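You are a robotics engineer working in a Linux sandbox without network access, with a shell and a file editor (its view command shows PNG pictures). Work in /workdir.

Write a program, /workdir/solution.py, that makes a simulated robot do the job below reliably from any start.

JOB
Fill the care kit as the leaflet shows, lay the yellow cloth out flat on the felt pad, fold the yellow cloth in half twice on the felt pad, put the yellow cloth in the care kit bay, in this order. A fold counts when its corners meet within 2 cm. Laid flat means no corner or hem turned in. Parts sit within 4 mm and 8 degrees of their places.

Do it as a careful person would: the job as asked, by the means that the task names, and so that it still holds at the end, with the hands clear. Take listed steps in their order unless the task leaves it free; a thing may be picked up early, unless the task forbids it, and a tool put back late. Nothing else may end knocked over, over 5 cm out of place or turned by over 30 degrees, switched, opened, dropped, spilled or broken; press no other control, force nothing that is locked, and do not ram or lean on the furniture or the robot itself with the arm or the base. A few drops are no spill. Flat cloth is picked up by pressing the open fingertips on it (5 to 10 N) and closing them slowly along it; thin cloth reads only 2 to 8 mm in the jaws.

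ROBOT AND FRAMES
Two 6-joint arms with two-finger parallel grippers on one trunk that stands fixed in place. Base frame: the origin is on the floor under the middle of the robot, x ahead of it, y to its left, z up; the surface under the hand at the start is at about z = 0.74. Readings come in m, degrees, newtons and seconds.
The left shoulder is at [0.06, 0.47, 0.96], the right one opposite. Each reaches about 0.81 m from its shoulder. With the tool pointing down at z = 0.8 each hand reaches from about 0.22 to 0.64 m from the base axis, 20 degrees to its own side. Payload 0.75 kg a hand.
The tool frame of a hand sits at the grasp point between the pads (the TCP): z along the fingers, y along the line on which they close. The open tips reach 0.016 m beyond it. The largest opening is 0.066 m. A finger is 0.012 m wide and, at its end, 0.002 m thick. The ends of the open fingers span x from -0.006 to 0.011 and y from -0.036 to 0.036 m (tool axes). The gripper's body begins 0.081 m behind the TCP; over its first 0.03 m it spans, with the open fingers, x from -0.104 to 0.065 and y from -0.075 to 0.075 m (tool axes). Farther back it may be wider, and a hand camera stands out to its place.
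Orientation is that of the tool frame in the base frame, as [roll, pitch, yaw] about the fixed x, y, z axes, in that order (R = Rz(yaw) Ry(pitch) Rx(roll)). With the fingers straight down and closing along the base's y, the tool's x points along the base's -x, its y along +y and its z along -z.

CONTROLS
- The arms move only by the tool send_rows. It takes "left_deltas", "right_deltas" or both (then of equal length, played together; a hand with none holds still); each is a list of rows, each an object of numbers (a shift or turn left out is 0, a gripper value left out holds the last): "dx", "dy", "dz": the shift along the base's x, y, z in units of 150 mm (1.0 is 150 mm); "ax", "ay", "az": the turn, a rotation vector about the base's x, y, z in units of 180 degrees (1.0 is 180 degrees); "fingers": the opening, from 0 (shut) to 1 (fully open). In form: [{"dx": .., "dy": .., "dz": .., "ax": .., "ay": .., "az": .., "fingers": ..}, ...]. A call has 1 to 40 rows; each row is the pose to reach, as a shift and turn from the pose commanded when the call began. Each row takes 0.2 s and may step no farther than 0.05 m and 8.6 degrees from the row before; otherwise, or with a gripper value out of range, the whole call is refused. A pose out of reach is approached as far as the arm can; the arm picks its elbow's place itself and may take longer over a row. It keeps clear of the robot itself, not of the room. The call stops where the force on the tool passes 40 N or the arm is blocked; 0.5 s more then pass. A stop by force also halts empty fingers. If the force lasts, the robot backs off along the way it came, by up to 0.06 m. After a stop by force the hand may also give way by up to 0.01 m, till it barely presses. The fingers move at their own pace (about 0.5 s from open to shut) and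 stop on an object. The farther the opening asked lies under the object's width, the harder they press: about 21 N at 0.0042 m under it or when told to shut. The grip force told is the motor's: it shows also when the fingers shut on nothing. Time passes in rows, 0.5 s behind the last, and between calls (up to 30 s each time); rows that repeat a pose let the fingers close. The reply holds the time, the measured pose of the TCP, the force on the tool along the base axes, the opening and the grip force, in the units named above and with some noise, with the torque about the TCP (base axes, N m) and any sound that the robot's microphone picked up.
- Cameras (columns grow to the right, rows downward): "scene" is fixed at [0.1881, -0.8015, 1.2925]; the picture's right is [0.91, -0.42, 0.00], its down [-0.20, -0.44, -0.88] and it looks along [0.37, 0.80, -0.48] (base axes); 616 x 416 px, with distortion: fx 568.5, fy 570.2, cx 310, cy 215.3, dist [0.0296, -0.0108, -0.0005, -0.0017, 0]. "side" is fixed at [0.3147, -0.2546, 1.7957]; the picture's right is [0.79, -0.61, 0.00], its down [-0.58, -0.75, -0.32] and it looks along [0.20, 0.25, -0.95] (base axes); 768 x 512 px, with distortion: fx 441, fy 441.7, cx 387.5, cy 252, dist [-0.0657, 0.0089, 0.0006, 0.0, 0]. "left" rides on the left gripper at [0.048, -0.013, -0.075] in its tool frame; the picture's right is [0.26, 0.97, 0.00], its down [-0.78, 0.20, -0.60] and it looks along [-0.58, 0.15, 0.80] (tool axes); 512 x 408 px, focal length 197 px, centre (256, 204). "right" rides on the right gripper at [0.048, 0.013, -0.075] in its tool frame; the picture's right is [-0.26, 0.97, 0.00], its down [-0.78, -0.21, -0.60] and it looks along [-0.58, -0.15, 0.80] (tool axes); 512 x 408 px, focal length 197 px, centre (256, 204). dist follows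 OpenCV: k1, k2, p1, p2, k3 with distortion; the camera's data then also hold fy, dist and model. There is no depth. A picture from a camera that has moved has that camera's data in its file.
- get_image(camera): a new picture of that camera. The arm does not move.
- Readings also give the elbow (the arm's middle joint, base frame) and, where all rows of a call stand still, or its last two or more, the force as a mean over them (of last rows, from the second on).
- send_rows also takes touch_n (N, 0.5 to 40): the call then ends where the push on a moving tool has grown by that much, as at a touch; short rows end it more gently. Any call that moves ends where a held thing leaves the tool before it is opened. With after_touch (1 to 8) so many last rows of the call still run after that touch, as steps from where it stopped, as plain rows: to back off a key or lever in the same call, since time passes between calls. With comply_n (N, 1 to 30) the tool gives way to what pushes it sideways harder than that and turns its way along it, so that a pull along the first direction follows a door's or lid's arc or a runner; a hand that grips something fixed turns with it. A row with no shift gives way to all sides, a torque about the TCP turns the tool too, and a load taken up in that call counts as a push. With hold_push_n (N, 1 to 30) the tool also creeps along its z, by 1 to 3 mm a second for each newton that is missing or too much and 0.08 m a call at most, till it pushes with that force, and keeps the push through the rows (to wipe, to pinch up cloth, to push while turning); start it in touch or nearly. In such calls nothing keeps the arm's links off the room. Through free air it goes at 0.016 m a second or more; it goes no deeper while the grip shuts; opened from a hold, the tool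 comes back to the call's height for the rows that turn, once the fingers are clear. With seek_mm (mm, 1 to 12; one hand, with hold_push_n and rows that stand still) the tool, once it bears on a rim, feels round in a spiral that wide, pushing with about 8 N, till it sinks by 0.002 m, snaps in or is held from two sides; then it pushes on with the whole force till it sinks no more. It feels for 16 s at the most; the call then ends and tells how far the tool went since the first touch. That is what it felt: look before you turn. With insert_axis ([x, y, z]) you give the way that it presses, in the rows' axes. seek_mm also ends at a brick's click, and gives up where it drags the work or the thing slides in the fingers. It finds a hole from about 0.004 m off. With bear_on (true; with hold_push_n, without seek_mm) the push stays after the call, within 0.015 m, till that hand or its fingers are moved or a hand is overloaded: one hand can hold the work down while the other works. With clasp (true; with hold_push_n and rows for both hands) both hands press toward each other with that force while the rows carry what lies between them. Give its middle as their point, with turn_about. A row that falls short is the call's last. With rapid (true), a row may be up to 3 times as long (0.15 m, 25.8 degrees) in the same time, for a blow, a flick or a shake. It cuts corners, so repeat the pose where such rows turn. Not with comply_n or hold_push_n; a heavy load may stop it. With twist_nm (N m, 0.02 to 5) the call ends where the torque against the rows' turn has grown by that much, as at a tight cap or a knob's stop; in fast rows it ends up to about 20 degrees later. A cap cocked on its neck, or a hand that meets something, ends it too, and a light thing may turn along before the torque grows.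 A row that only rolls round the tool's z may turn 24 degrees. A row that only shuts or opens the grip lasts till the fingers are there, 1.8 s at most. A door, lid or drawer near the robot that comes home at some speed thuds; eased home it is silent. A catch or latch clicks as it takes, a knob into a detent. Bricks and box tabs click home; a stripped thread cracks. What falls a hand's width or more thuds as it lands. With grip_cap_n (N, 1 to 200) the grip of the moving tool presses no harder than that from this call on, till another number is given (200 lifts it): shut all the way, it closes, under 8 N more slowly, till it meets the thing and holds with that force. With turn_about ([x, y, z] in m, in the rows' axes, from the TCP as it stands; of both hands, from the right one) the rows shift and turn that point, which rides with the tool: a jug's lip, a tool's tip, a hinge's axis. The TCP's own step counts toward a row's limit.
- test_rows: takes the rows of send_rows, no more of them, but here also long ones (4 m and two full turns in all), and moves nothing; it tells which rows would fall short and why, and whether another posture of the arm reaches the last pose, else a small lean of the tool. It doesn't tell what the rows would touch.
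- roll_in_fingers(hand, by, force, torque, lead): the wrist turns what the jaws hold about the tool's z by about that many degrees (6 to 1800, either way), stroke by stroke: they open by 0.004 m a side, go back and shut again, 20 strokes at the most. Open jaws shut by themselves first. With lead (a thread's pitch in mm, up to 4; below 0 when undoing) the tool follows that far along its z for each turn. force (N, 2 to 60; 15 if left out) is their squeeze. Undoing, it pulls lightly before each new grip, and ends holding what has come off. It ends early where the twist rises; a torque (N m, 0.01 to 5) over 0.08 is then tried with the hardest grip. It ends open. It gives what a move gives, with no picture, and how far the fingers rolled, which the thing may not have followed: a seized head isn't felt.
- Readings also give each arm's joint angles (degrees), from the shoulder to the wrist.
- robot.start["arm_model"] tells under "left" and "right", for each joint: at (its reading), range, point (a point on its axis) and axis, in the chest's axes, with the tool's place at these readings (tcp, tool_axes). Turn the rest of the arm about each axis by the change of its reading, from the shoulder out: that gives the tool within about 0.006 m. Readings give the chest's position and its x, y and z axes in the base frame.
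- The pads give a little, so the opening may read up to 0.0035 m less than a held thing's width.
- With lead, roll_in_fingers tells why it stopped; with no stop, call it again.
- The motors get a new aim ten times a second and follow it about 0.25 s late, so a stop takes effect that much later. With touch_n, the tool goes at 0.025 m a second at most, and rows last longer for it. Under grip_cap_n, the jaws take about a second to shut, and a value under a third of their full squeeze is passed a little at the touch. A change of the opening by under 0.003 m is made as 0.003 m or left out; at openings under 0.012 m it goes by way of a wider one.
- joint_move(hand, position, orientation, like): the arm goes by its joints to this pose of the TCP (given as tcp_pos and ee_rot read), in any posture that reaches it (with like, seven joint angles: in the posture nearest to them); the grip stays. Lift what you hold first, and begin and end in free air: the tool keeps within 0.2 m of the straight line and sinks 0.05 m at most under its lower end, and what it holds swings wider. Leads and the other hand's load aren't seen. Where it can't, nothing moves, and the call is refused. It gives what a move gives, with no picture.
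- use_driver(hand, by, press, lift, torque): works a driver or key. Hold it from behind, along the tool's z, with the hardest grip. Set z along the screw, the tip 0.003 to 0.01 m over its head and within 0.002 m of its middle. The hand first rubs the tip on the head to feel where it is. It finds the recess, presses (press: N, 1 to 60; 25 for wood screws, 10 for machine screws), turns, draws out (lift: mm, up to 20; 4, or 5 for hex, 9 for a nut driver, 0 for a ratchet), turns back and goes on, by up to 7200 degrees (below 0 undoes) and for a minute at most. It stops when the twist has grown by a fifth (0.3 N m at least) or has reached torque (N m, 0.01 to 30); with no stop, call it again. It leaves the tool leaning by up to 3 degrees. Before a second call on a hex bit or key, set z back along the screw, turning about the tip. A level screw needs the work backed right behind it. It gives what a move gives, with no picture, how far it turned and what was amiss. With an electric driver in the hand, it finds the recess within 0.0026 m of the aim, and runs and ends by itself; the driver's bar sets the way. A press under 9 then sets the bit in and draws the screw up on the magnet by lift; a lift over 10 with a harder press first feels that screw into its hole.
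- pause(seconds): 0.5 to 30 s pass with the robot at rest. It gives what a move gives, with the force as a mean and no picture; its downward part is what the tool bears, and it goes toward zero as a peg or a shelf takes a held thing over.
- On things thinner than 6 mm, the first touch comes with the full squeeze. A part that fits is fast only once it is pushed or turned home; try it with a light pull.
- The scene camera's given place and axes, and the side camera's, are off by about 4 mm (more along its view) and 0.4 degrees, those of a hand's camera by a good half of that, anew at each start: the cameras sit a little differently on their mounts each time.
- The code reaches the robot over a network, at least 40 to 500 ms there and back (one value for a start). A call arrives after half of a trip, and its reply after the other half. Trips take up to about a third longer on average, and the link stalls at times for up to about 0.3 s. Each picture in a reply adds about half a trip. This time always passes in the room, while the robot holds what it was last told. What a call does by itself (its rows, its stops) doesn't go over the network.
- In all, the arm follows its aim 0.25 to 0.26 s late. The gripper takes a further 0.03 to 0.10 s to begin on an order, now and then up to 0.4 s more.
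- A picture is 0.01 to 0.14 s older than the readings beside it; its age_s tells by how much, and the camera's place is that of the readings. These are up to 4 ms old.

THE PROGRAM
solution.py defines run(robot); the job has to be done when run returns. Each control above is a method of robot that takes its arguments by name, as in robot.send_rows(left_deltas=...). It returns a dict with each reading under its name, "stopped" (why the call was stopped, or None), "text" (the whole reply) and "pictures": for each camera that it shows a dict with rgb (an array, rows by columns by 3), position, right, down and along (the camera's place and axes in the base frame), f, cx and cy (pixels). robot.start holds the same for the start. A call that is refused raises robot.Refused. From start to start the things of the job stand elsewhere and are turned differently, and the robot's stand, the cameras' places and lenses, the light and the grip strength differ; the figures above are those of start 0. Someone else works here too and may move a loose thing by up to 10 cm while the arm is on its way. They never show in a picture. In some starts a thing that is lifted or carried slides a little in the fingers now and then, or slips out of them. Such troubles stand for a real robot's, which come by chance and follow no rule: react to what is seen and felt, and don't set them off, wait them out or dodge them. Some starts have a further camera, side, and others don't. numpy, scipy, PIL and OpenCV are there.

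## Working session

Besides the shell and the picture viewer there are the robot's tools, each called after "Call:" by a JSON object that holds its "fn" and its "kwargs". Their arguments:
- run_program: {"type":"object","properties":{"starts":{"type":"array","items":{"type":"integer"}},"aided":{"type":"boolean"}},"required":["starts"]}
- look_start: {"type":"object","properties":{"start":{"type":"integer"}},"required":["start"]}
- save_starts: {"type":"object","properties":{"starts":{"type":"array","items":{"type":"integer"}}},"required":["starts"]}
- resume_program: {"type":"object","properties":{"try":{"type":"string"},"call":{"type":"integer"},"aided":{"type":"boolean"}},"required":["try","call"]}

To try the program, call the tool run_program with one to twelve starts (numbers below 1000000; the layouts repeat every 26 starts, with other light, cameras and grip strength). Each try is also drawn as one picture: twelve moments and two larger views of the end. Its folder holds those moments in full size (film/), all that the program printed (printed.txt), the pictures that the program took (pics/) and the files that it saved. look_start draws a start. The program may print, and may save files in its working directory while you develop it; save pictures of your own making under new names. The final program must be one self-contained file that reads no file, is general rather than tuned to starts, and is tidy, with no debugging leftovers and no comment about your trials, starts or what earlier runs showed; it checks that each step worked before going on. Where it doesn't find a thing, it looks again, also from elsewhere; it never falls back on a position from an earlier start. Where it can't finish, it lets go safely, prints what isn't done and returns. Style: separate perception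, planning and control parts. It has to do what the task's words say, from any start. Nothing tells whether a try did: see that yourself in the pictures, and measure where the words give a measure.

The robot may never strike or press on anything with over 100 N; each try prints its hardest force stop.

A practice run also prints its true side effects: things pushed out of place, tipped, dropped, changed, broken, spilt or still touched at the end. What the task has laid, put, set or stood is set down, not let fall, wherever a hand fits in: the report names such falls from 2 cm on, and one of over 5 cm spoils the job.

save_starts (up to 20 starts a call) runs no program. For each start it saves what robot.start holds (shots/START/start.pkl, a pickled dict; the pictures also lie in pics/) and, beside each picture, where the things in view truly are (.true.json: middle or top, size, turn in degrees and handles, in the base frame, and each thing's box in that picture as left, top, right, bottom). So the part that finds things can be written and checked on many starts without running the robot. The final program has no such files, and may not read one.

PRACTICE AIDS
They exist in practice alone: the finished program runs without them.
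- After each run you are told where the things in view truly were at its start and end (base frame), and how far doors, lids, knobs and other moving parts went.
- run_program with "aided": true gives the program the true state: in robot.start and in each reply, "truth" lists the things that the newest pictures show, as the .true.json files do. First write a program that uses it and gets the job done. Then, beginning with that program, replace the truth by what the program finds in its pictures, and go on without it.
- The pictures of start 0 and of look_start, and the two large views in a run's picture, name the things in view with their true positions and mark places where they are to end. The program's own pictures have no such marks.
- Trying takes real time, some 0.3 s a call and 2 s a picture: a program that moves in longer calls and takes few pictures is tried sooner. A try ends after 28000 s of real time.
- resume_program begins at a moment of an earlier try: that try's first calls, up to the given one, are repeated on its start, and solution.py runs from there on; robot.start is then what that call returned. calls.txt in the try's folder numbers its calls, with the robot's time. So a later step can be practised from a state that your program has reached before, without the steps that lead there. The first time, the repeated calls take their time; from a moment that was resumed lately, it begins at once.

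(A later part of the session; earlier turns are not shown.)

```bash
cd /workdir/dev; wc -l src/*.py; cat src/g_cloth.py
```

```text
   197 src/a_geometry.py
   295 src/b_models.py
   665 src/c_perception.py
   204 src/c_sight.py
   243 src/d_planning.py
   335 src/d_zcloth.py
   178 src/e_control.py
   287 src/e_zcloth.py
   381 src/f_job.py
   314 src/g_cloth.py
    23 src/h_run.py
  3122 total


# ======================================================================================
# The job: the cloth
# ======================================================================================


class ClothWork:
    """Looks at the cloth, takes the one step that its state asks for, and looks again.

    `stage` is the last state that was seen on the pad: None, or the number of folds."""

    PATIENCE = 2400     # seconds

    def __init__(self, job):
        self.job, self.scene = job, job.scene
        self.left, self.right = self.arms = job.arms
        self.hands = Pinches(job.scene, job.travel)
        self.around, self.stage, self.stowed = None, None, False
        self.unravelled = 0     # how often it has been begun with from a heap
        self.effort = 0         # the steps and mishaps since it last came a stage farther
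        self.mends = None       # its areas before the mends since it was laid out; nought before a rub

    @property
    def pad(self):
        pose = self.scene.things["pad"].pose
        return upright(*pose.p[:2], FELT, wrap(pose.yaw, np.pi))

    @property
    def bay(self):
        pose = self.scene.things["tray"].pose @ upright(*BAY.centre, BAY.bottom)
        return upright(*pose.p, wrap(pose.yaw, np.pi / 2))

    def on_pad(self, x=0.0, y=0.0, yaw=0.0):
        """A pose relative to where the middle of the flat cloth's near hem is to lie."""
        return self.pad @ upright(*(np.array([0.014 + x, 0.026 + CLOTH_SIDE / 2 + y]) - PAD.solids[0].half), 0, yaw)

    def off_pad(self, cloth):
        """A shift toward where all of the cloth is well on the pad, first away from the tray; none if it lies on it."""
        points, half = self.pad.local(cloth.outline)[:, :2], np.array(PAD.solids[0].half)
        if (np.abs(points) < half - 0.001).all():
            return np.zeros(3)
        ahead, aside = np.maximum(0, 0.012 - half - points.min(0)) - np.maximum(0, points.max(0) + 0.012 - half)
        return self.pad.R @ [ahead * (aside < 0.03), aside, 0]

    def view(self, arm, target, distance):
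        """A view from above, square to the table, with the other hand blanked out."""
        other = self.job.other(arm)
        turn = -15 - bearing(target - arm.kin.shoulder) / DEG if arm is self.left else 0
        view = self.job.look_at(arm, target, distance, turn, -5, alone=other not in self.hands.grips)
        view.hide_arm(other)
        return view

    def look(self, around, distance=0.5):
        """The cloth, from as many views as it takes to see all of it."""
        views, places = [], [around, self.pad.p, self.pad.p - [0.22, 0, 0], self.bay.p]
        while places and len(views) < 5:
            place = places.pop(0)
            arm = self.right if place[1] < self.bay.p[1] + 0.07 else self.left
            arm = self.job.other(arm) if arm in self.hands.grips else arm
            views.append(self.view(arm, place, distance))
            if views[-1].registered["tray"] is False and not self.hands.grips:
                self.job.find_tray()
            cloth = Cloth(views, self.scene)
            if cloth.found and (not cloth.cut.any() or self.hands.grips or len(views) == 5):
                SHOW(cloth, views)
                return cloth
            if cloth.found:
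                places.insert(0, cloth.outline[cloth.cut].mean(0))
        raise Mishap("the cloth is not found")

    def finish(self):
        """Works till the cloth lies folded in the bay, or the time for it is up."""
        deadline = self.job.clock + self.PATIENCE
        while not self.stowed and self.job.clock < deadline:
            try:
                self.step()
            except Mishap as mishap:
                LOG("MISHAP", mishap)
                self.effort += 2
                self.put_down()

    def step(self):
        """Sees whether the cloth lies folded in the bay, and otherwise brings it a step nearer to that."""
        if self.around is None:
            self.around = self.pad.p
            self.scene.table_edge = table_edge(self.view(self.left, self.pad.p - [0.25, 0, 0], 0.4))
        cloth = self.look(self.around, 0.5 if self.stage is None else 0.36)
        self.around, folds = cloth.middle, cloth.folds()
        self.effort += 1
        if folds and (self.stage is None or folds > self.stage + 1):
            folds = None
        if folds == 2:
            self.job.find_tray()
        if folds == 2 and cloth.beyond(self.bay, BAY.half) < 0.005 * self.effort:
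            self.stowed = True
        elif folds is None or self.effort > 16:
            self.stage = None
            self.open_up(cloth)
        elif folds == 0 and self.stage != 0 and self.off_pad(cloth).any():
            self.slide(cloth, self.off_pad(cloth))
        elif folds == 0 and self.stage != 0 and not cloth.is_flat(0.955, 0.263, 1.3) and len(self.mends or []) < 3:
            self.mend(cloth)
        else:
            self.stage, self.effort = folds, self.effort * (folds == self.stage)
            (self.fold_once, self.fold_again, self.stow)[folds](cloth)

    def lay(self, lay, wish):
        """Lifts the cloth, draws it taut if both hands hold it, and lays it down in the lane nearest to a wished one."""
        hands, both = self.hands, len(self.hands.grips) == 2
        span = np.clip(hands.span - 0.005, 0.12, 0.3) * both
        lane = lay.lane(self.scene, self.arms, hands.grips, span, wish)
        self.around = lane.apply([np.mean(lay.area, axis=0)[0], 0, 0])
        top = lay.stops(lane, hands.grips, span)[0]
        hands.carry([halfway(hands.now(), top), top], pace=0.035)
        if both:
            span = hands.stretch(self.left, self.right)
            lane = lay.lane(self.scene, self.arms, hands.grips, span, wish)
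            hands.carry(lay.stops(lane, hands.grips, span)[:1])
        self.job.link.call("pause", seconds=0.5)
        hands.carry(lay.stops(lane, hands.grips, span)[1:])
        return lane

    def put_down(self):
        """Lets go of the cloth, after lowering it if it hangs."""
        hands = self.hands
        for arm in [arm for arm in hands.grips if not hands.holds(arm)]:
            hands.release(arm, push=0)
        for arm in [arm for arm in self.arms if arm not in hands.grips and arm.gap < 0.02]:
            with suppress(Mishap):
                arm.grip(PINCH_GAP)
        with suppress(Mishap):
            for arm in [arm for arm in self.arms if hands.grips and arm not in hands.grips]:
                self.job.park(arm)
            if any(spot.p[2] > FELT + 0.15 for spot in hands.now().values()):
                self.lay(TRIANGLE if len(hands.grips) == 2 else TRAIL, self.on_pad(-0.06))
        with suppress(Mishap):
            if any(spot.p[2] > FELT + 0.04 for spot in hands.now().values()):
                hands.carry([{arm: spot.raised(FELT + 0.03 - spot.p[2]) for arm, spot in hands.now().items()}])
        hands.release(*hands.grips, push=0)

    def slide(self, cloth, shift):
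        """One stroke that draws the cloth along as it lies, by the edge or the corner that leads."""
        box, sides = cloth.box()
        way = unit(self.pad.R.T @ shift)
        handle = way / np.max(np.abs(way[:2]) / (sides / 2 - 0.025))
        start = box.apply(handle - way * 0.035 * np.abs(np.sin(2 * bearing(way))))
        stroke = unit(shift) * min(np.linalg.norm(shift) + 0.01, 0.15)
        LOG("  slide", start.round(3), shift.round(3), round(box.yaw / DEG))
        self.hands.slide(self.left, cloth, start, start + stroke)
        self.around = cloth.middle + stroke

    # ---- laying it out

    def open_up(self, cloth):
        """Mends a cloth that lies nearly flat; else lays it out, by two open corners or after unravelling it."""
        if self.mends is not None and len(self.mends) < 4 and self.effort <= 16 and cloth.area > 0.84 * CLOTH_SIDE ** 2:
            return self.mend(cloth)
        pair = near_corners(cloth, self.right, self.left, self.scene)
        if pair and self.effort < 6:
            self.effort += 3
            self.hands.pinch(pair)
        else:
            self.unravel(cloth)
        self.lay_flat()

    def mend(self, cloth):
        """Pulls the worst corner into place. Where it is turned under, a rub inward unrolls it first."""
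        corner, goal = cloth.worst_corner()
        if self.scene.from_tray(goal.p) < 0.02 or self.scene.from_tray(cloth.outline).min() < -0.005:
            return self.slide(cloth, self.pad.R @ [0, 0.04, 0])
        inward, edge = -heading_vector(goal.yaw + np.pi / 4), cloth.nearest(goal.p)
        lack, last = np.linalg.norm(edge - goal.p), (self.mends or [None])[-1]
        rub = 0 not in (self.mends or []) and lack > 0.01 and (corner.flaw > 1.15 or (last and cloth.area < last + 0.01 * CLOTH_SIDE ** 2))
        self.mends = (self.mends or []) + [0 if rub else cloth.area]
        LOG("  mend", bool(rub), round(corner.flaw, 1), (goal.local(corner.point)[:2] * 1000).round(), (goal.local(edge)[:2] * 1000).round(), TRUE(goal.p))
        if rub:
            way = unit((edge - goal.p) * [1, 1, 0] + inward * 0.004)
            start = nip(self.scene.ground(edge + way * (lack + 0.015)), bearing(way))
            self.hands.rub(self.left, cloth, start, way * min(2 * lack + 0.012, 0.1))
        elif np.linalg.norm(corner.point - goal.p) > 0.016:
            start = nip(self.scene.ground(corner.point + corner.inward * 0.016), bearing(corner.inward))
            self.hands.rub(self.left, cloth, start, (goal.p - corner.point) * [1, 1, 0] - inward * 0.012)
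        else:
            self.hands.smooth(self.left, corner.point, -inward)

    def unravel(self, cloth):
        """Passes from hold to hold, till the hands have two neighbouring corners."""
        self.unravelled, self.effort, self.mends = self.unravelled + 1, 0, None
        self.hands.pinch({self.left: first_pinch(cloth, self.left, self.scene, self.unravelled)})
        self.take_lowest()
        self.take_apex()
        self.take_neighbour()

    def take_lowest(self):
        """Trails the cloth down from the left hand; the right hand takes the end that lands first."""
        for lay in (TRAIL, SHORT_TRAIL):
            self.job.park(self.right)
            lane = self.lay(lay, upright(0.28, 0, TABLE, 82 * DEG))
            for last in (False, True):
                cloth = self.look(lane.apply([0.08, 0, 0]), 0.28)
                tip = cloth.tip(-lane.R[:, 0])
                hold = end_pinch(cloth, tip, self.right, self.scene)
                LOG("  tip", lane.local(tip.point).round(2), round(tip.flaw, 1), hold and ("tip" if hold is tip else "hem" if hold.flaw < 9 else "ins") + "...")
                if hold:
                    return self.hands.pinch({self.right: hold})
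                beyond = lane.local(tip.point)[0]
                if last or beyond > 0.12:
                    break
                spot = self.hands.now()[self.left]
                self.hands.carry([{self.left: spot.shifted(lane.R[:, 0] * max(0.12 - beyond, 0.035))}])
        raise Mishap("the end of the cloth is out of reach")

    def take_apex(self):
        """Lays the cloth down from any two points; the left hand takes the corner that comes to lie open."""
        lane = self.lay(TRIANGLE, self.on_pad(-0.06))
        self.hands.release(self.left)
        cloth = self.look(lane.apply([0.15, 0.03, 0]), 0.36)
        corner = apex(cloth, lane, tip_of(self.right.pose), self.left, self.scene)
        LOG("  apex", lane.local(corner.point).round(2), corner.lengths.round(2), round(corner.flaw, 1), "T" if corner.flaw < 1 else "F")
        self.hands.pinch({self.left: corner}, turn=135 * DEG)

    def take_neighbour(self):
        """Lays the hem down that hangs from the left hand; the right hand takes its other end."""
        lane = self.lay(SLANT, self.on_pad(0, -0.12, 55 * DEG))
        self.hands.release(self.right, push=0)
        spot = self.hands.now()[self.left]
        self.hands.carry([{self.left: spot.shifted(lane.R @ [0.11, 0, -0.025])}])
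        cloth = self.look(spot.p - 0.1 * lane.R[:, 0] - 0.05 * UP, 0.28)
        corner = neighbour(cloth, tip_of(self.left.pose), self.right, self.scene)
        LOG("  spread", round(cloth.area / CLOTH_SIDE ** 2, 2), corner is not None)
        self.hands.pinch({self.right: corner or hem_end(cloth, lane, self.right, self.scene)})

    def lay_flat(self):
        self.mends = []
        self.lay(FLAT, self.on_pad())
        self.hands.release(*self.arms)

    # ---- folding it

    def fold_once(self, cloth):
        """Lifts the near hem, rolls half of the cloth over, and brings the hem down on the other one."""
        spots = hem_spots(cloth, self.scene)
        middle, span = (spots[0].p + spots[1].p) / 2, np.linalg.norm(spots[0].p - spots[1].p)
        if min(scoop_options(self.right.kin, spots[0], self.hands.obstacles, 2 * DEG)[1], default=np.inf) > 20:
            goal = IN_REACH.lane(self.scene, self.arms, self.arms, span, self.on_pad(-0.05))
            return self.slide(cloth, (goal.apply([BITES[1], 0, 0]) - middle) * [1, 1, 0])
        self.hands.scoop(cloth, dict(zip((self.right, self.left), spots)), 1, sides={self.left.kin: [-90]})
        span, aside = self.hands.span, np.clip(self.on_pad().local(middle)[1], 0, 0.025)
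        lane = HALF.lane(self.scene, self.arms, self.arms, span, self.on_pad(0.01, aside))
        self.around = lane.apply([0.07, 0, 0])
        for shortest in (0.262, 0.25):
            self.hands.carry(HALF.stops(lane, self.arms, span))
            if hem := self.lower_hem(lane, shortest):
                over, down = ONTO_HEM.stops(hem, self.arms, span)
                self.hands.carry([over], pace=0.015)
                self.hands.leave(down)
                self.job.park(self.right)
                for side in (1, -1):
                    self.hands.smooth(self.left, hem.apply([0, side * CLOTH_SIDE / 2, 0]), hem.R @ unit(np.array([-1.0, side, 0])), 2)
                return
        raise Mishap("the lower corners don't lie open")

    def lower_hem(self, lane, shortest):
        """The lane at the middle of the hem that lies; None unless the left hand's camera sees both corners open."""
        ends, aim = [], self.left.pose.R
        for side, turn, lean, tilt in ((1, -85, -20, 5), (-1, -65, 34, 15)):
            self.hands.turn(self.left, lane.R @ rot_y(tilt * DEG) @ tool_rotation(turn * DEG, lean * DEG))
            view = self.scene.look(self.left)
            view.hide_arm(self.right)
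            cloth = Cloth([view], self.scene)
            corner = cloth.corner_near(lane.apply([0, side * CLOTH_SIDE / 2, 0]), 0.06)
            LOG("  below", corner and ((lane.local(corner.point) * 1000).round().tolist(), round(float(corner.flaw), 1), TRUE(corner.point), TRUE(cloth.squared(corner, lane))))
            if corner and corner.flaw < 3:
                ends.append(cloth.squared(corner, lane))
        self.hands.turn(self.left, aim)
        if len(ends) < 2 or np.linalg.norm(ends[0] - ends[1]) < shortest:
            return None
        return upright(*np.mean(ends, axis=0)[:2], FELT, bearing(ends[0] - ends[1]) - np.pi / 2)

    def fold_again(self, cloth):
        """Scoops up the left end of the strip, turns it over onto the right end, and smooths it out."""
        start, stops, end = arch(cloth, self.scene)
        self.hands.scoop(cloth, {self.left: start}, 2)
        self.around = (cloth.middle + end.p) / 2
        self.hands.carry([{self.left: stop} for stop in stops])
        self.hands.comb(self.left, end.raised(0.011))
        corner = cloth.rectangle()[0]
        self.hands.smooth(self.left, corner, unit((corner - end.apply([-0.015, 0, 0])) * [1, 1, 0]), 4)

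    # ---- stowing it

    def stow(self, cloth):
        """Draws the folded cloth over the rim of the bay by its open side, so that no layer can slip."""
        start = open_side(cloth, self.scene)
        cost = min(scoop_options(self.right.kin, start, self.hands.obstacles, 8 * DEG)[1], default=np.inf)
        arm = self.right if cost < max(16 - 4 * self.effort, 3) else self.left
        stops = into_bay(start, self.bay, arm.kin)
        LOG("  stow", arm.hand, self.bay.local(start.p).round(3), round(start.yaw / DEG))
        self.job.park(self.job.other(arm))
        self.hands.scoop(cloth, {arm: start}, 4)
        self.around, aside = self.bay.p, start.R[:, 1] * start.local(tip_of(arm.pose))[1]
        self.hands.carry([{arm: stop.shifted(aside)} for stop in stops], pace=0.015, firm=3)
        SNAP(); PIC(arm)
        self.hands.release(arm, gap=BITES[4] + 0.004, push=0)
        SNAP()


def SNAP():
    pass


def SHOW(cloth, views):
    pass
```

```bash
cd /workdir/dev; cat src/d_zcloth.py; cat src/h_run.py; cat build.py
```

```text
# ======================================================================================
# Planning: postures for hands that work on the cloth, and lanes to lay it down in
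# ======================================================================================

INSET = 0.036       # how far along its two hems a corner is held
PINCH_GAP = 0.042
BITES = {1: 0.021, 2: 0.038, 4: 0.041}      # how far inside their edge so many layers are scooped up
SLANTWISE = 22 * DEG
LAYER = 0.0008      # the thickness of a layer under a fingertip


def nip(tip, inward, dip=0.0):
    """The pose of a pinched spot of the cloth. Its x points into the cloth, and dips by an angle."""
    return Pose(rot_z(inward) @ rot_y(dip), np.array(tip, float))


def tip_of(pose):
    return pose.apply(TIPS)


def pinch_spot(corner, scene):
    depth = INSET * np.sqrt(2) if corner.angle < 130 * DEG else 0.022
    return nip(scene.ground(corner.point + corner.inward * depth), bearing(corner.inward))


def pinch_stroke(corner, scene):
    """The spots at which a pinch begins and ends. At a corner the hand goes inward as it shuts, not to pull on the hems."""
    spot = pinch_spot(corner, scene)
    return spot.shifted(-corner.inward * PINCH_GAP / 2 * (corner.angle < 130 * DEG)), spot


def farthest(kin, spots):
    return max(spots, key=lambda spot: overreach(kin, spot.p, spare=1))


def pinch_cost(arm, corner, scene):
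    """How awkward it is for an arm to pinch a corner; infinite where it can't, or the fingers have no room."""
    stroke, things = pinch_stroke(corner, scene), scene.others("pad")
    fingers = stroke[1].apply(list(itertools.product((-0.03, 0.01), (-0.033, 0.033), [0.01])))
    costs = pinch_options(arm.kin, farthest(arm.kin, stroke), things)[1]
    return min(costs, default=np.inf) if room(fingers, things).min() > 0.002 else np.inf


def tip_options(kin, tip, R, costs, things, near=None, turn=0.0):
    """The best postures that bring the fingertips to a point in one of many rotations, and their costs.

    They are near to a given posture, and leave room for a later turn about the vertical."""
    postures, span = kin.postures(R, tip - R @ TIPS)
    postures = postures[:, 0]
    roll = np.maximum(np.abs(postures[:, 5]), np.abs(postures[:, 5] - kin.side * turn))
    costs = costs + (np.maximum(0, span - 0.58) / 0.012) ** 2 + (postures[:, 3] / (60 * DEG)) ** 2
    costs += (np.maximum(0, 25 * DEG - postures[:, 4]) / (10 * DEG)) ** 2 + (roll / (110 * DEG)) ** 4
    if near is not None:
        costs += (((postures - near)[:, 3:] / (50 * DEG)) ** 2).sum(1)
    usable = np.flatnonzero(kin.within_limits(postures) & (span < 0.598) & (postures[:, 4] > 6 * DEG) & (postures[:, 0] < 73.5 * DEG))
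    ranks = np.unique(np.geomspace(1, 4000, 600).astype(int)) - 1
    best = usable[np.argsort(costs[usable])[ranks[ranks < len(usable)]]]
    _, joints, R, tcp = kin.chain(postures[best])
    body = room(BODY_POINTS @ R.swapaxes(-1, -2) + tcp[:, None], things).min(1)
    forearm = room(np.linspace(joints[:, 2], joints[:, 3], 8, axis=1), things).min(1) - FOREARM_RADIUS
    space = np.minimum(body, forearm)
    costs = costs[best] + (np.maximum(0, 0.02 - space) / 0.006) ** 2
    return postures[best][space > 0.005], costs[space > 0.005]


def pinch_options(kin, spot, things, turn=0.0):
    """Postures to pinch or press a spot in: the jaws close level and about across its x."""
    skew, lean, back = np.array(list(itertools.product(range(-45, 46, 5), range(-40, 56, 2), (0, 180)))).T
    R = tool_rotation(spot.yaw + (skew + back) * DEG, lean * DEG)
    return tip_options(kin, spot.p, R, (skew / 14) ** 2 + (lean / 25) ** 2 + back / 120, things, turn=turn)


def scoop_options(kin, spot, things, tilt, sides=None, skews=range(-25, 26, 5)):
    """Postures to scoop up an edge in: the jaws close about along the spot's x, the inner finger raised by a tilt.

    `sides` may tell, by the arms' kinematics, which way round a hand is to be."""
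    side, skew, lean = np.array(list(itertools.product((sides or {}).get(kin, (-90, 90)), skews, range(-40, 56, 2)))).T
    closing = rot_z(spot.yaw + skew * DEG)
    R = closing @ rot_y(-tilt) @ tool_rotation(side * DEG, lean * DEG)
    return tip_options(kin, spot.p, R, (skew / 7) ** 2 + (lean / 25) ** 2, things)


def scoop_pose(spot, R, gap, tilt):
    """The tool with its outer fingertip on the ground and the inner one over a spot, turned from a rotation to a tilt."""
    closing = R[:, 1] * np.sign(R[:, 1] @ spot.R[:, 0])
    turn = rot_exp(unit(np.cross(closing, UP)) * (tilt - np.arcsin(closing[2])))
    return Pose(turn @ R, spot.p + turn @ closing * [-1, -1, 1] * gap / 2 - turn @ R @ TIPS)


def carry_options(kin, spot, grip, things, near, ease, firm):
    """Postures to hold a spot in. The lower it is, the closer the hand keeps to the rotation that it asks for.

    A turn about the vertical counts `firm` times as much as a lean."""
    turn, out, aside = np.array(list(itertools.product(range(-60, 61, 12), range(-36, 100, 4), range(-40, 41, 10)))).T * DEG
    outward = unit((spot.p - kin.shoulder) * [1, 1, 0])
    R = rot_exp(out[:, None] * np.cross(outward, UP) + aside[:, None] * outward) @ rot_z(turn) @ spot.R @ grip
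    slack = np.interp(spot.p[2] - FELT, [0.02, 0.12], [12 * DEG, 30 * DEG]) * ease
    return tip_options(kin, spot.p, R, ((firm * turn) ** 2 + out ** 2 + aside ** 2) / slack ** 2, things, near)


def gripper_balls(kin, postures):
    _, _, R, tcp = kin.chain(postures)
    return BALLS[:, :3] @ R.swapaxes(-1, -2) + tcp[:, None]


def side_by_side(options):
    """From each arm's postures and costs, the cheapest choice that keeps the grippers apart: (cost, postures)."""
    if not all(len(costs) for _, costs in options.values()):
        return np.inf, None
    if len(options) == 1:
        (arm, (postures, costs)), = options.items()
        return costs.min(), {arm: postures[np.argmin(costs)]}
    one, other = (gripper_balls(arm.kin, postures) for arm, (postures, _) in options.items())
    apart = np.min([cdist(one[:, i], other[:, j]) - BALLS[i, 3] - BALLS[j, 3]
                    for i, j in itertools.product(range(len(BALLS)), repeat=2)], axis=0)
    costs = np.add.outer(*[costs for _, costs in options.values()]) + (np.maximum(0, 0.03 - apart) / 0.008) ** 2
    costs[apart < 0.008] = np.inf
    choice = np.unravel_index(np.argmin(costs), costs.shape)
    return costs[choice], {arm: postures[i] for (arm, (postures, _)), i in zip(options.items(), choice)}


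def tip_line(ways, pace):
    """For arms that move in step from one posture to another: the postures that keep the tips on straight lines."""
    ends = {arm: [arm.kin.forward(posture) @ Pose(np.eye(3), TIPS) for posture in way] for arm, way in ways.items()}
    steps = {arm: start.step_to(end) for arm, (start, end) in ends.items()}
    count = int(max(max(np.linalg.norm(step[3:]) / pace, np.linalg.norm(step[:3]) / (6 * DEG)) for step in steps.values())) + 1
    lines = {}
    for arm, step in steps.items():
        poses = [ends[arm][0].nudged(step * share) for share in np.arange(1, count + 1) / count]
        lines[arm] = [arm.kin.postures(pose.R, pose.apply(-TIPS))[0][0] for pose in poses]
    return lines


def halfway(start, end):
    """A stop between two stops: well over the table, and with two hands as far apart as they are."""
    tips = np.array([[stop[arm].p for arm in end] for stop in (start, end)])
    across = tips[:, -1] - tips[:, 0]
    half = unit(across.sum(0)) * np.linalg.norm(across, axis=1).min() / 2
    middle = np.maximum(tips.mean((0, 1)), [0, -np.inf, FELT + (0.22 if len(end) == 2 else 0.36)])
    return {arm: Pose(start[arm].nudged(start[arm].step_to(end[arm]) / 2).R, middle + side * half) for arm, side in zip(end, (-1, 1))}


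def overreach(kin, tips, spare=0.0):
    """How far fingertips lie outside of what an arm reaches with ease, and with some to spare."""
    way = tips - kin.shoulder
    distance = np.linalg.norm(way[..., :2], axis=-1)
    limit = np.interp(tips[..., 2] - FELT, [0, 0.05, 0.11, 0.2], [0.70, 0.745, 0.775, 0.79])
    inward = (kin.side * np.arctan2(way[..., 1], way[..., 0]) - 69 * DEG) * distance
    return np.maximum(0, np.max([distance - limit, 0.18 - distance, inward], axis=0) + spare)


@dataclass
class Lay:
    """A way to lay the cloth down, in the frame of a lane.

    The hands pass in step through `path`, as x and height, to either side of the lane's x. The cloth will run from
    the right and the left one in the directions `splay`; while it hangs, they aim in the directions `aloft`. The
    corners `area` are to lie on the bare top, and `corners` tells which hand is to pinch the cloth next, and where,
    give or take `spare`. In these points, y counts in half widths."""

    path: list
    splay: tuple
    aloft: tuple
    area: list
    corners: dict
    spare: float = 0.02
    turns: range = range(-20, 21, 5)
    dip: float = 0

    def stops(self, lane, arms, span):
        def spot(x, height, side):
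            inward = np.interp(height, [0.035, 0.2], [self.splay[side], self.aloft[side]])
            return lane @ nip([x, (side - 0.5) * span, height], inward * DEG, self.dip * DEG)

        return [{arm: spot(x, height, int(arm.hand == "left")) for arm in arms} for x, height in self.path]

    def lane(self, scene, arms, holding, span, wish):
        """The lane nearest to a wished one in which the arms reach and the cloth has room."""
        offsets = np.arange(-0.26, 0.13, 0.01)
        ways = np.array(list(itertools.product(offsets, offsets, np.array(self.turns) * DEG)))
        R, p = rot_z(ways[:, 2]) @ wish.R, wish.p + ways * [1, 1, 0]

        def placed(points):
            return np.array(points, float) @ R.swapaxes(-1, -2) + p[:, None]

        def flat(points):
            return np.c_[points, np.zeros(len(points))] * [1, span / 2 + INSET, 0]

        costs, tall = ((ways / [0.06, 0.06, 8 * DEG]) ** 2).sum(1), scene.others("pad", "tray")
        for arm in holding:
            tips = placed([stop[arm].p for stop in self.stops(upright(0, 0, 0), holding, span)])
            costs += (overreach(arm.kin, tips).max(1) / 0.002) ** 2
            costs += sum((np.maximum(0, 0.045 - thing.distance(tips[:, -2:]).min(1)) / 0.003) ** 2 for thing in tall)
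        for arm in [arm for arm in arms if arm.hand in self.corners]:
            corner = placed(flat([self.corners[arm.hand]]))[:, 0]
            costs += (overreach(arm.kin, corner, self.spare) / 0.005) ** 2 + (np.maximum(0, 0.04 - scene.from_pad_edge(corner)) / 0.012) ** 2
        area = flat(self.area)
        area = np.linspace(area, np.roll(area, 1, 0), 6, endpoint=False).reshape(-1, 3)
        area = np.vstack([area, (area + area.mean(0)) / 2])
        area, mirrored = placed(area), placed(area * [1, -1, 1])
        costs += 150 * np.clip((0.025 - scene.from_tray(area)) / 0.04, 0, 1).mean(1)
        for points, give in ((area, 0.003), (mirrored, 0.01)):
            costs += sum((np.maximum(0, 0.025 - thing.distance(points + UP * 0.03).min(1)) / give) ** 2 for thing in tall)
        costs += (np.maximum(0, scene.table_edge + 0.015 - area[..., 0].min(1)) / 0.008) ** 2
        best = np.argmin(costs)
        LOG("lane", p[best].round(3), round(bearing(R[best][:, 0]) / DEG), round(costs[best], 1))
        return Pose(R[best], scene.ground(p[best]))


def _across(near, far):
    return [(near, -1), (far, -1), (far, 1), (near, 1)]


_NEAR_CORNERS = {"right": (INSET, -0.75), "left": (INSET, 0.75)}
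# From any one point: the corner farthest from it lands first, and is drawn out straight.
TRAIL = Lay([(-0.07, 0.45), (-0.04, 0.39), (0.16, 0.2), (0.30, 0.13)], (-170, -150), (-170, -150),
            [(0.01, -1), (0.15, -1.5), (0.15, 1.5), (0.01, 1)], {"right": (0.15, 0)}, 0.03)
# The same where it hangs short.
SHORT_TRAIL = replace(TRAIL, path=[(0, 0.31), (0.03, 0.23), (0.16, 0.12), (0.26, 0.08)])
# From any two points far apart: a corner comes to point away from the robot.
TRIANGLE = Lay([(0.27, 0.27), (0.27, 0.22), (0.20, 0.18), (0.04, 0.035), (0, 0.012)], (60, -60), (60, -60),
               [(0, -1), (0.22, 0), (0, 1)], {"left": (0.15, 0)})
# With a corner in the left hand: its neighbour lands open where the right hand reaches it.
SLANT = Lay([(-0.075, 0.29), (-0.075, 0.25), (-0.01, 0.215), (0.13, 0.09), (0.13, 0.05)], (15, -135), (15, -135),
            [(-0.01, 1), (-0.01, 0.4), (0.1, 0.4), (0.25, 1)], {"right": (INSET, 0.8)}, 0.045, range(0, 16, 5))
# From two neighbouring corners: all of it lands flat.
FLAT = Lay([(0.335, 0.29), (0.335, 0.25), (0.265, 0.215), (0.08, 0.035), (INSET, 0.007)], (45, -45), (45, -80),
           _across(0, 0.31), _NEAR_CORNERS)
# Where it may lie flat for both hands to reach its near hem.
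IN_REACH = Lay([(BITES[1] + 0.01, 0)], (0, 0), (0, 0), _across(0, CLOTH_SIDE), {}, turns=range(1))
# Its far hem stays down all the while, so that it can't curl: it is drawn back, and rolls over as the hands go forward.
HALF = Lay([(-0.06, 0.11), (-0.11, 0.225), (0, 0.235), (0.10, 0.23), (0.14, 0.12), (0.12, 0.09)], (0, 0), (0, 0), _across(0, 0.15), {})
ONTO_HEM = Lay([(0.024, 0.03), (0.012, 0.007)], (0, 0), (0, 0), _across(0, 0.15), {}, dip=-35)
# The way of one end of the strip onto the other: the share of it that is done, the height and the dip.
ARCH = [(0.3, 0.062, 35), (0.55, 0.075, 50), (0.8, 0.062, 55), (1, 0.035, 45)]
# The way of the folded cloth's open side into the bay: x, y, height and dip.
INTO_BAY = [(-0.003, 0.14, 0.04, 0), (-0.003, 0.10, 0.046, 0), (-0.003, 0.02, 0.04, 0), (-0.003, -0.028, 0.026, -10), (-0.003, -0.036, 0.009, -22)]


def near_corners(cloth, right_arm, left_arm, scene):
    """Two open corners, one for each arm, that lie a side apart with the cloth spread beyond them; or None."""
    for right, left in itertools.permutations([corner for corner in cloth.corners if corner.flaw < 1.3], 2):
        across = left.point - right.point
        onward = unit(np.cross(across, UP))
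        if (0.88 < np.linalg.norm(across) / CLOTH_SIDE < 1.03 and across[1] > 0.15 and cloth.area > 0.7 * CLOTH_SIDE ** 2
                and ((cloth.outline - right.point) @ onward).min() > -0.035
                and pinch_cost(right_arm, right, scene) + pinch_cost(left_arm, left, scene) < 25):
            return {right_arm: right, left_arm: left}
    return None


def apex(cloth, lane, held, arm, scene):
    """The most promising corner that points along a lane, far from a held point."""
    def cost(corner):
        distance = np.linalg.norm(corner.point - held)
        return max(corner.flaw, 0.8) - min(corner.lengths.min(), 0.08) / 0.06 + max(0, abs(distance - 0.22) - 0.04) / 0.04

    options = [corner for corner in cloth.corners if corner.flaw < 2.6 and np.linalg.norm(corner.point - held) > 0.15
               and lane.local(corner.point)[0] > 0.1 and corner.inward @ lane.R[:, 0] < -0.3 and pinch_cost(arm, corner, scene) < 25]
    return min(options, key=cost, default=cloth.tip(lane.R[:, 0]))


def neighbour(cloth, held, arm, scene):
    """The open corner from which a whole hem runs straight to a held one, with the cloth on its right; or None."""
    options = [corner for corner in cloth.corners
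               if corner.flaw < 1.5 and 0.21 < np.linalg.norm(corner.point - held) < 0.265 and corner.lengths[1] > 0.09
               and abs(wrap(bearing(held - corner.point) - bearing(corner.inward) - 41 * DEG)) < 15 * DEG and pinch_cost(arm, corner, scene) < 25]
    return min(options, key=lambda corner: corner.flaw, default=None)


def hem_end(cloth, lane, arm, scene):
    """The tip in reach that is nearest to the end of a hem laid down along the left of a lane."""
    tips = [cloth.tip(heading_vector(lane.yaw + turn * DEG)) for turn in (135, 180, 210, 240)]
    return next((tip for tip in tips if pinch_cost(arm, tip, scene) < 25), tips[0])


def hems_beside(corner):
    """Points of the hems beside a corner that lies open. A pinch there leaves no crease in the corner itself."""
    hems = []
    for edge, other, length in zip(corner.edges, corner.edges[::-1], corner.lengths):
        along = min(length - 0.027, 0.06)
        if corner.flaw < 1.2 and along > 0.03:
            inward = unit(other - edge * (other @ edge))
            hems.append(Corner.straight(corner.point + edge * along, inward, corner.flaw + (0.06 - along) / 0.03))
    return hems


def first_pinch(cloth, arm, scene, attempt):
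    """Where to take up a heap: at best a hem near a corner that lies open, else any corner or edge. Later attempts vary."""
    options = [(3 + min(corner.flaw, 3), corner) for corner in cloth.corners]
    options += [(7, cloth.tip(heading_vector(turn * DEG))) for turn in range(0, 360, 45)]
    options += [(hem.flaw, hem) for corner in cloth.corners for hem in hems_beside(corner)]
    costs = [cost + RANDOM.uniform(0, attempt - 1) + pinch_cost(arm, corner, scene) / 8 for cost, corner in options]
    return options[np.argmin(costs)][1]


def end_pinch(cloth, tip, arm, scene):
    """Where to take a trailed cloth near its tip: by a hem, else well inside, else at the tip; None if out of reach."""
    hems = sorted(hems_beside(tip), key=lambda hem: hem.flaw + pinch_cost(arm, hem, scene) / 8)
    return next((hold for hold in (*hems, cloth.inside(tip.point, 0.05), tip) if pinch_cost(arm, hold, scene) < 25), None)


def hem_spots(cloth, scene, inset=0.028):
    """Where the right and the left hand scoop up the near hem."""
    right, _, _, left = cloth.rectangle()
    along = unit((left - right) * [1, 1, 0])
    inward = np.cross(along, UP)
    spots = [nip(scene.ground(point + inward * BITES[1]), bearing(inward)) for point in (right + along * inset, left - along * inset)]
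    return [spot.shifted(inward * (BITES[1] - cloth.depth(spot))) for spot in spots]


def arch(strip, scene, inset=0.046):
    """Where to scoop up the left end of a strip, the stops that turn it over onto the right end, and where that spot lands."""
    near_goal, far_goal, far, near = strip.rectangle()
    way = unit((near_goal - near) * [1, 1, 0])
    start = nip(scene.ground(near + unit(far - near) * inset + way * BITES[2]), bearing(way))
    end = nip(scene.ground(near_goal + unit(far_goal - near_goal) * (inset + 0.004) - way * (BITES[2] + 0.001)), bearing(way))
    return start, [nip(start.p + (end.p - start.p) * done + UP * height, start.yaw, dip * DEG) for done, height, dip in ARCH], end


def open_side(packet, scene):
    """Where to scoop up all four layers: slantwise toward their corners, so that these aren't drawn apart."""
    near, far = packet.rectangle()[:2]
    inward = heading_vector(bearing(far - near) + np.pi / 2 + SLANTWISE)
    return nip(scene.ground((near + far) / 2 + unit(far - near) * 0.012 + inward * BITES[4]), bearing(inward))


def into_bay(start, bay, kin):
    """The stops that draw the folded cloth from a spot by its open side over the rim of the bay, as far as an arm reaches."""
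    ahead = [stop for stop in INTO_BAY if stop[1] < max(0, bay.local(start.p)[1] - 0.01)]
    short = 1.2 * overreach(kin, bay.apply(ahead[-1][:3]))
    stops = [nip([x, max(y, ahead[-1][1] + short), z], np.pi / 2 + SLANTWISE, dip * DEG) for x, y, z, dip in ahead]
    return [start.raised(0.028)] + [bay @ stop for stop in stops]


# ======================================================================================
# The job as a whole
# ======================================================================================


def run(robot):
    job = Job(robot)
    kit, cloth = KitWork(job), ClothWork(job)
    try:
        job.survey()
        kit.fill()
        cloth.finish()
        kit.fill()
    except Mishap as mishap:
        print(f"Given up: {mishap}.")
    for arm in job.arms:
        with suppress(Mishap):
            job.park(arm)
    undone = [f"the {part.name} is not in its pocket" for part in kit.missing]
    undone += ["the cloth does not lie folded twice in the bay"] * (not cloth.stowed)
    print("Not done: " + "; ".join(undone) + "." if undone else "Done.")
"""usage: build.py [dev main file]  -> dev/lib.py (always) and solution.py"""
import glob,sys
src=''.join(open(f).read() for f in sorted(glob.glob('/workdir/dev/src/[a-z]_*.py')))
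open('/workdir/dev/lib.py','w').write(src)
if len(sys.argv)>1:
    open('/workdir/solution.py','w').write(src if sys.argv[1]=='final' else open('/workdir/dev/'+sys.argv[1]).read())
```

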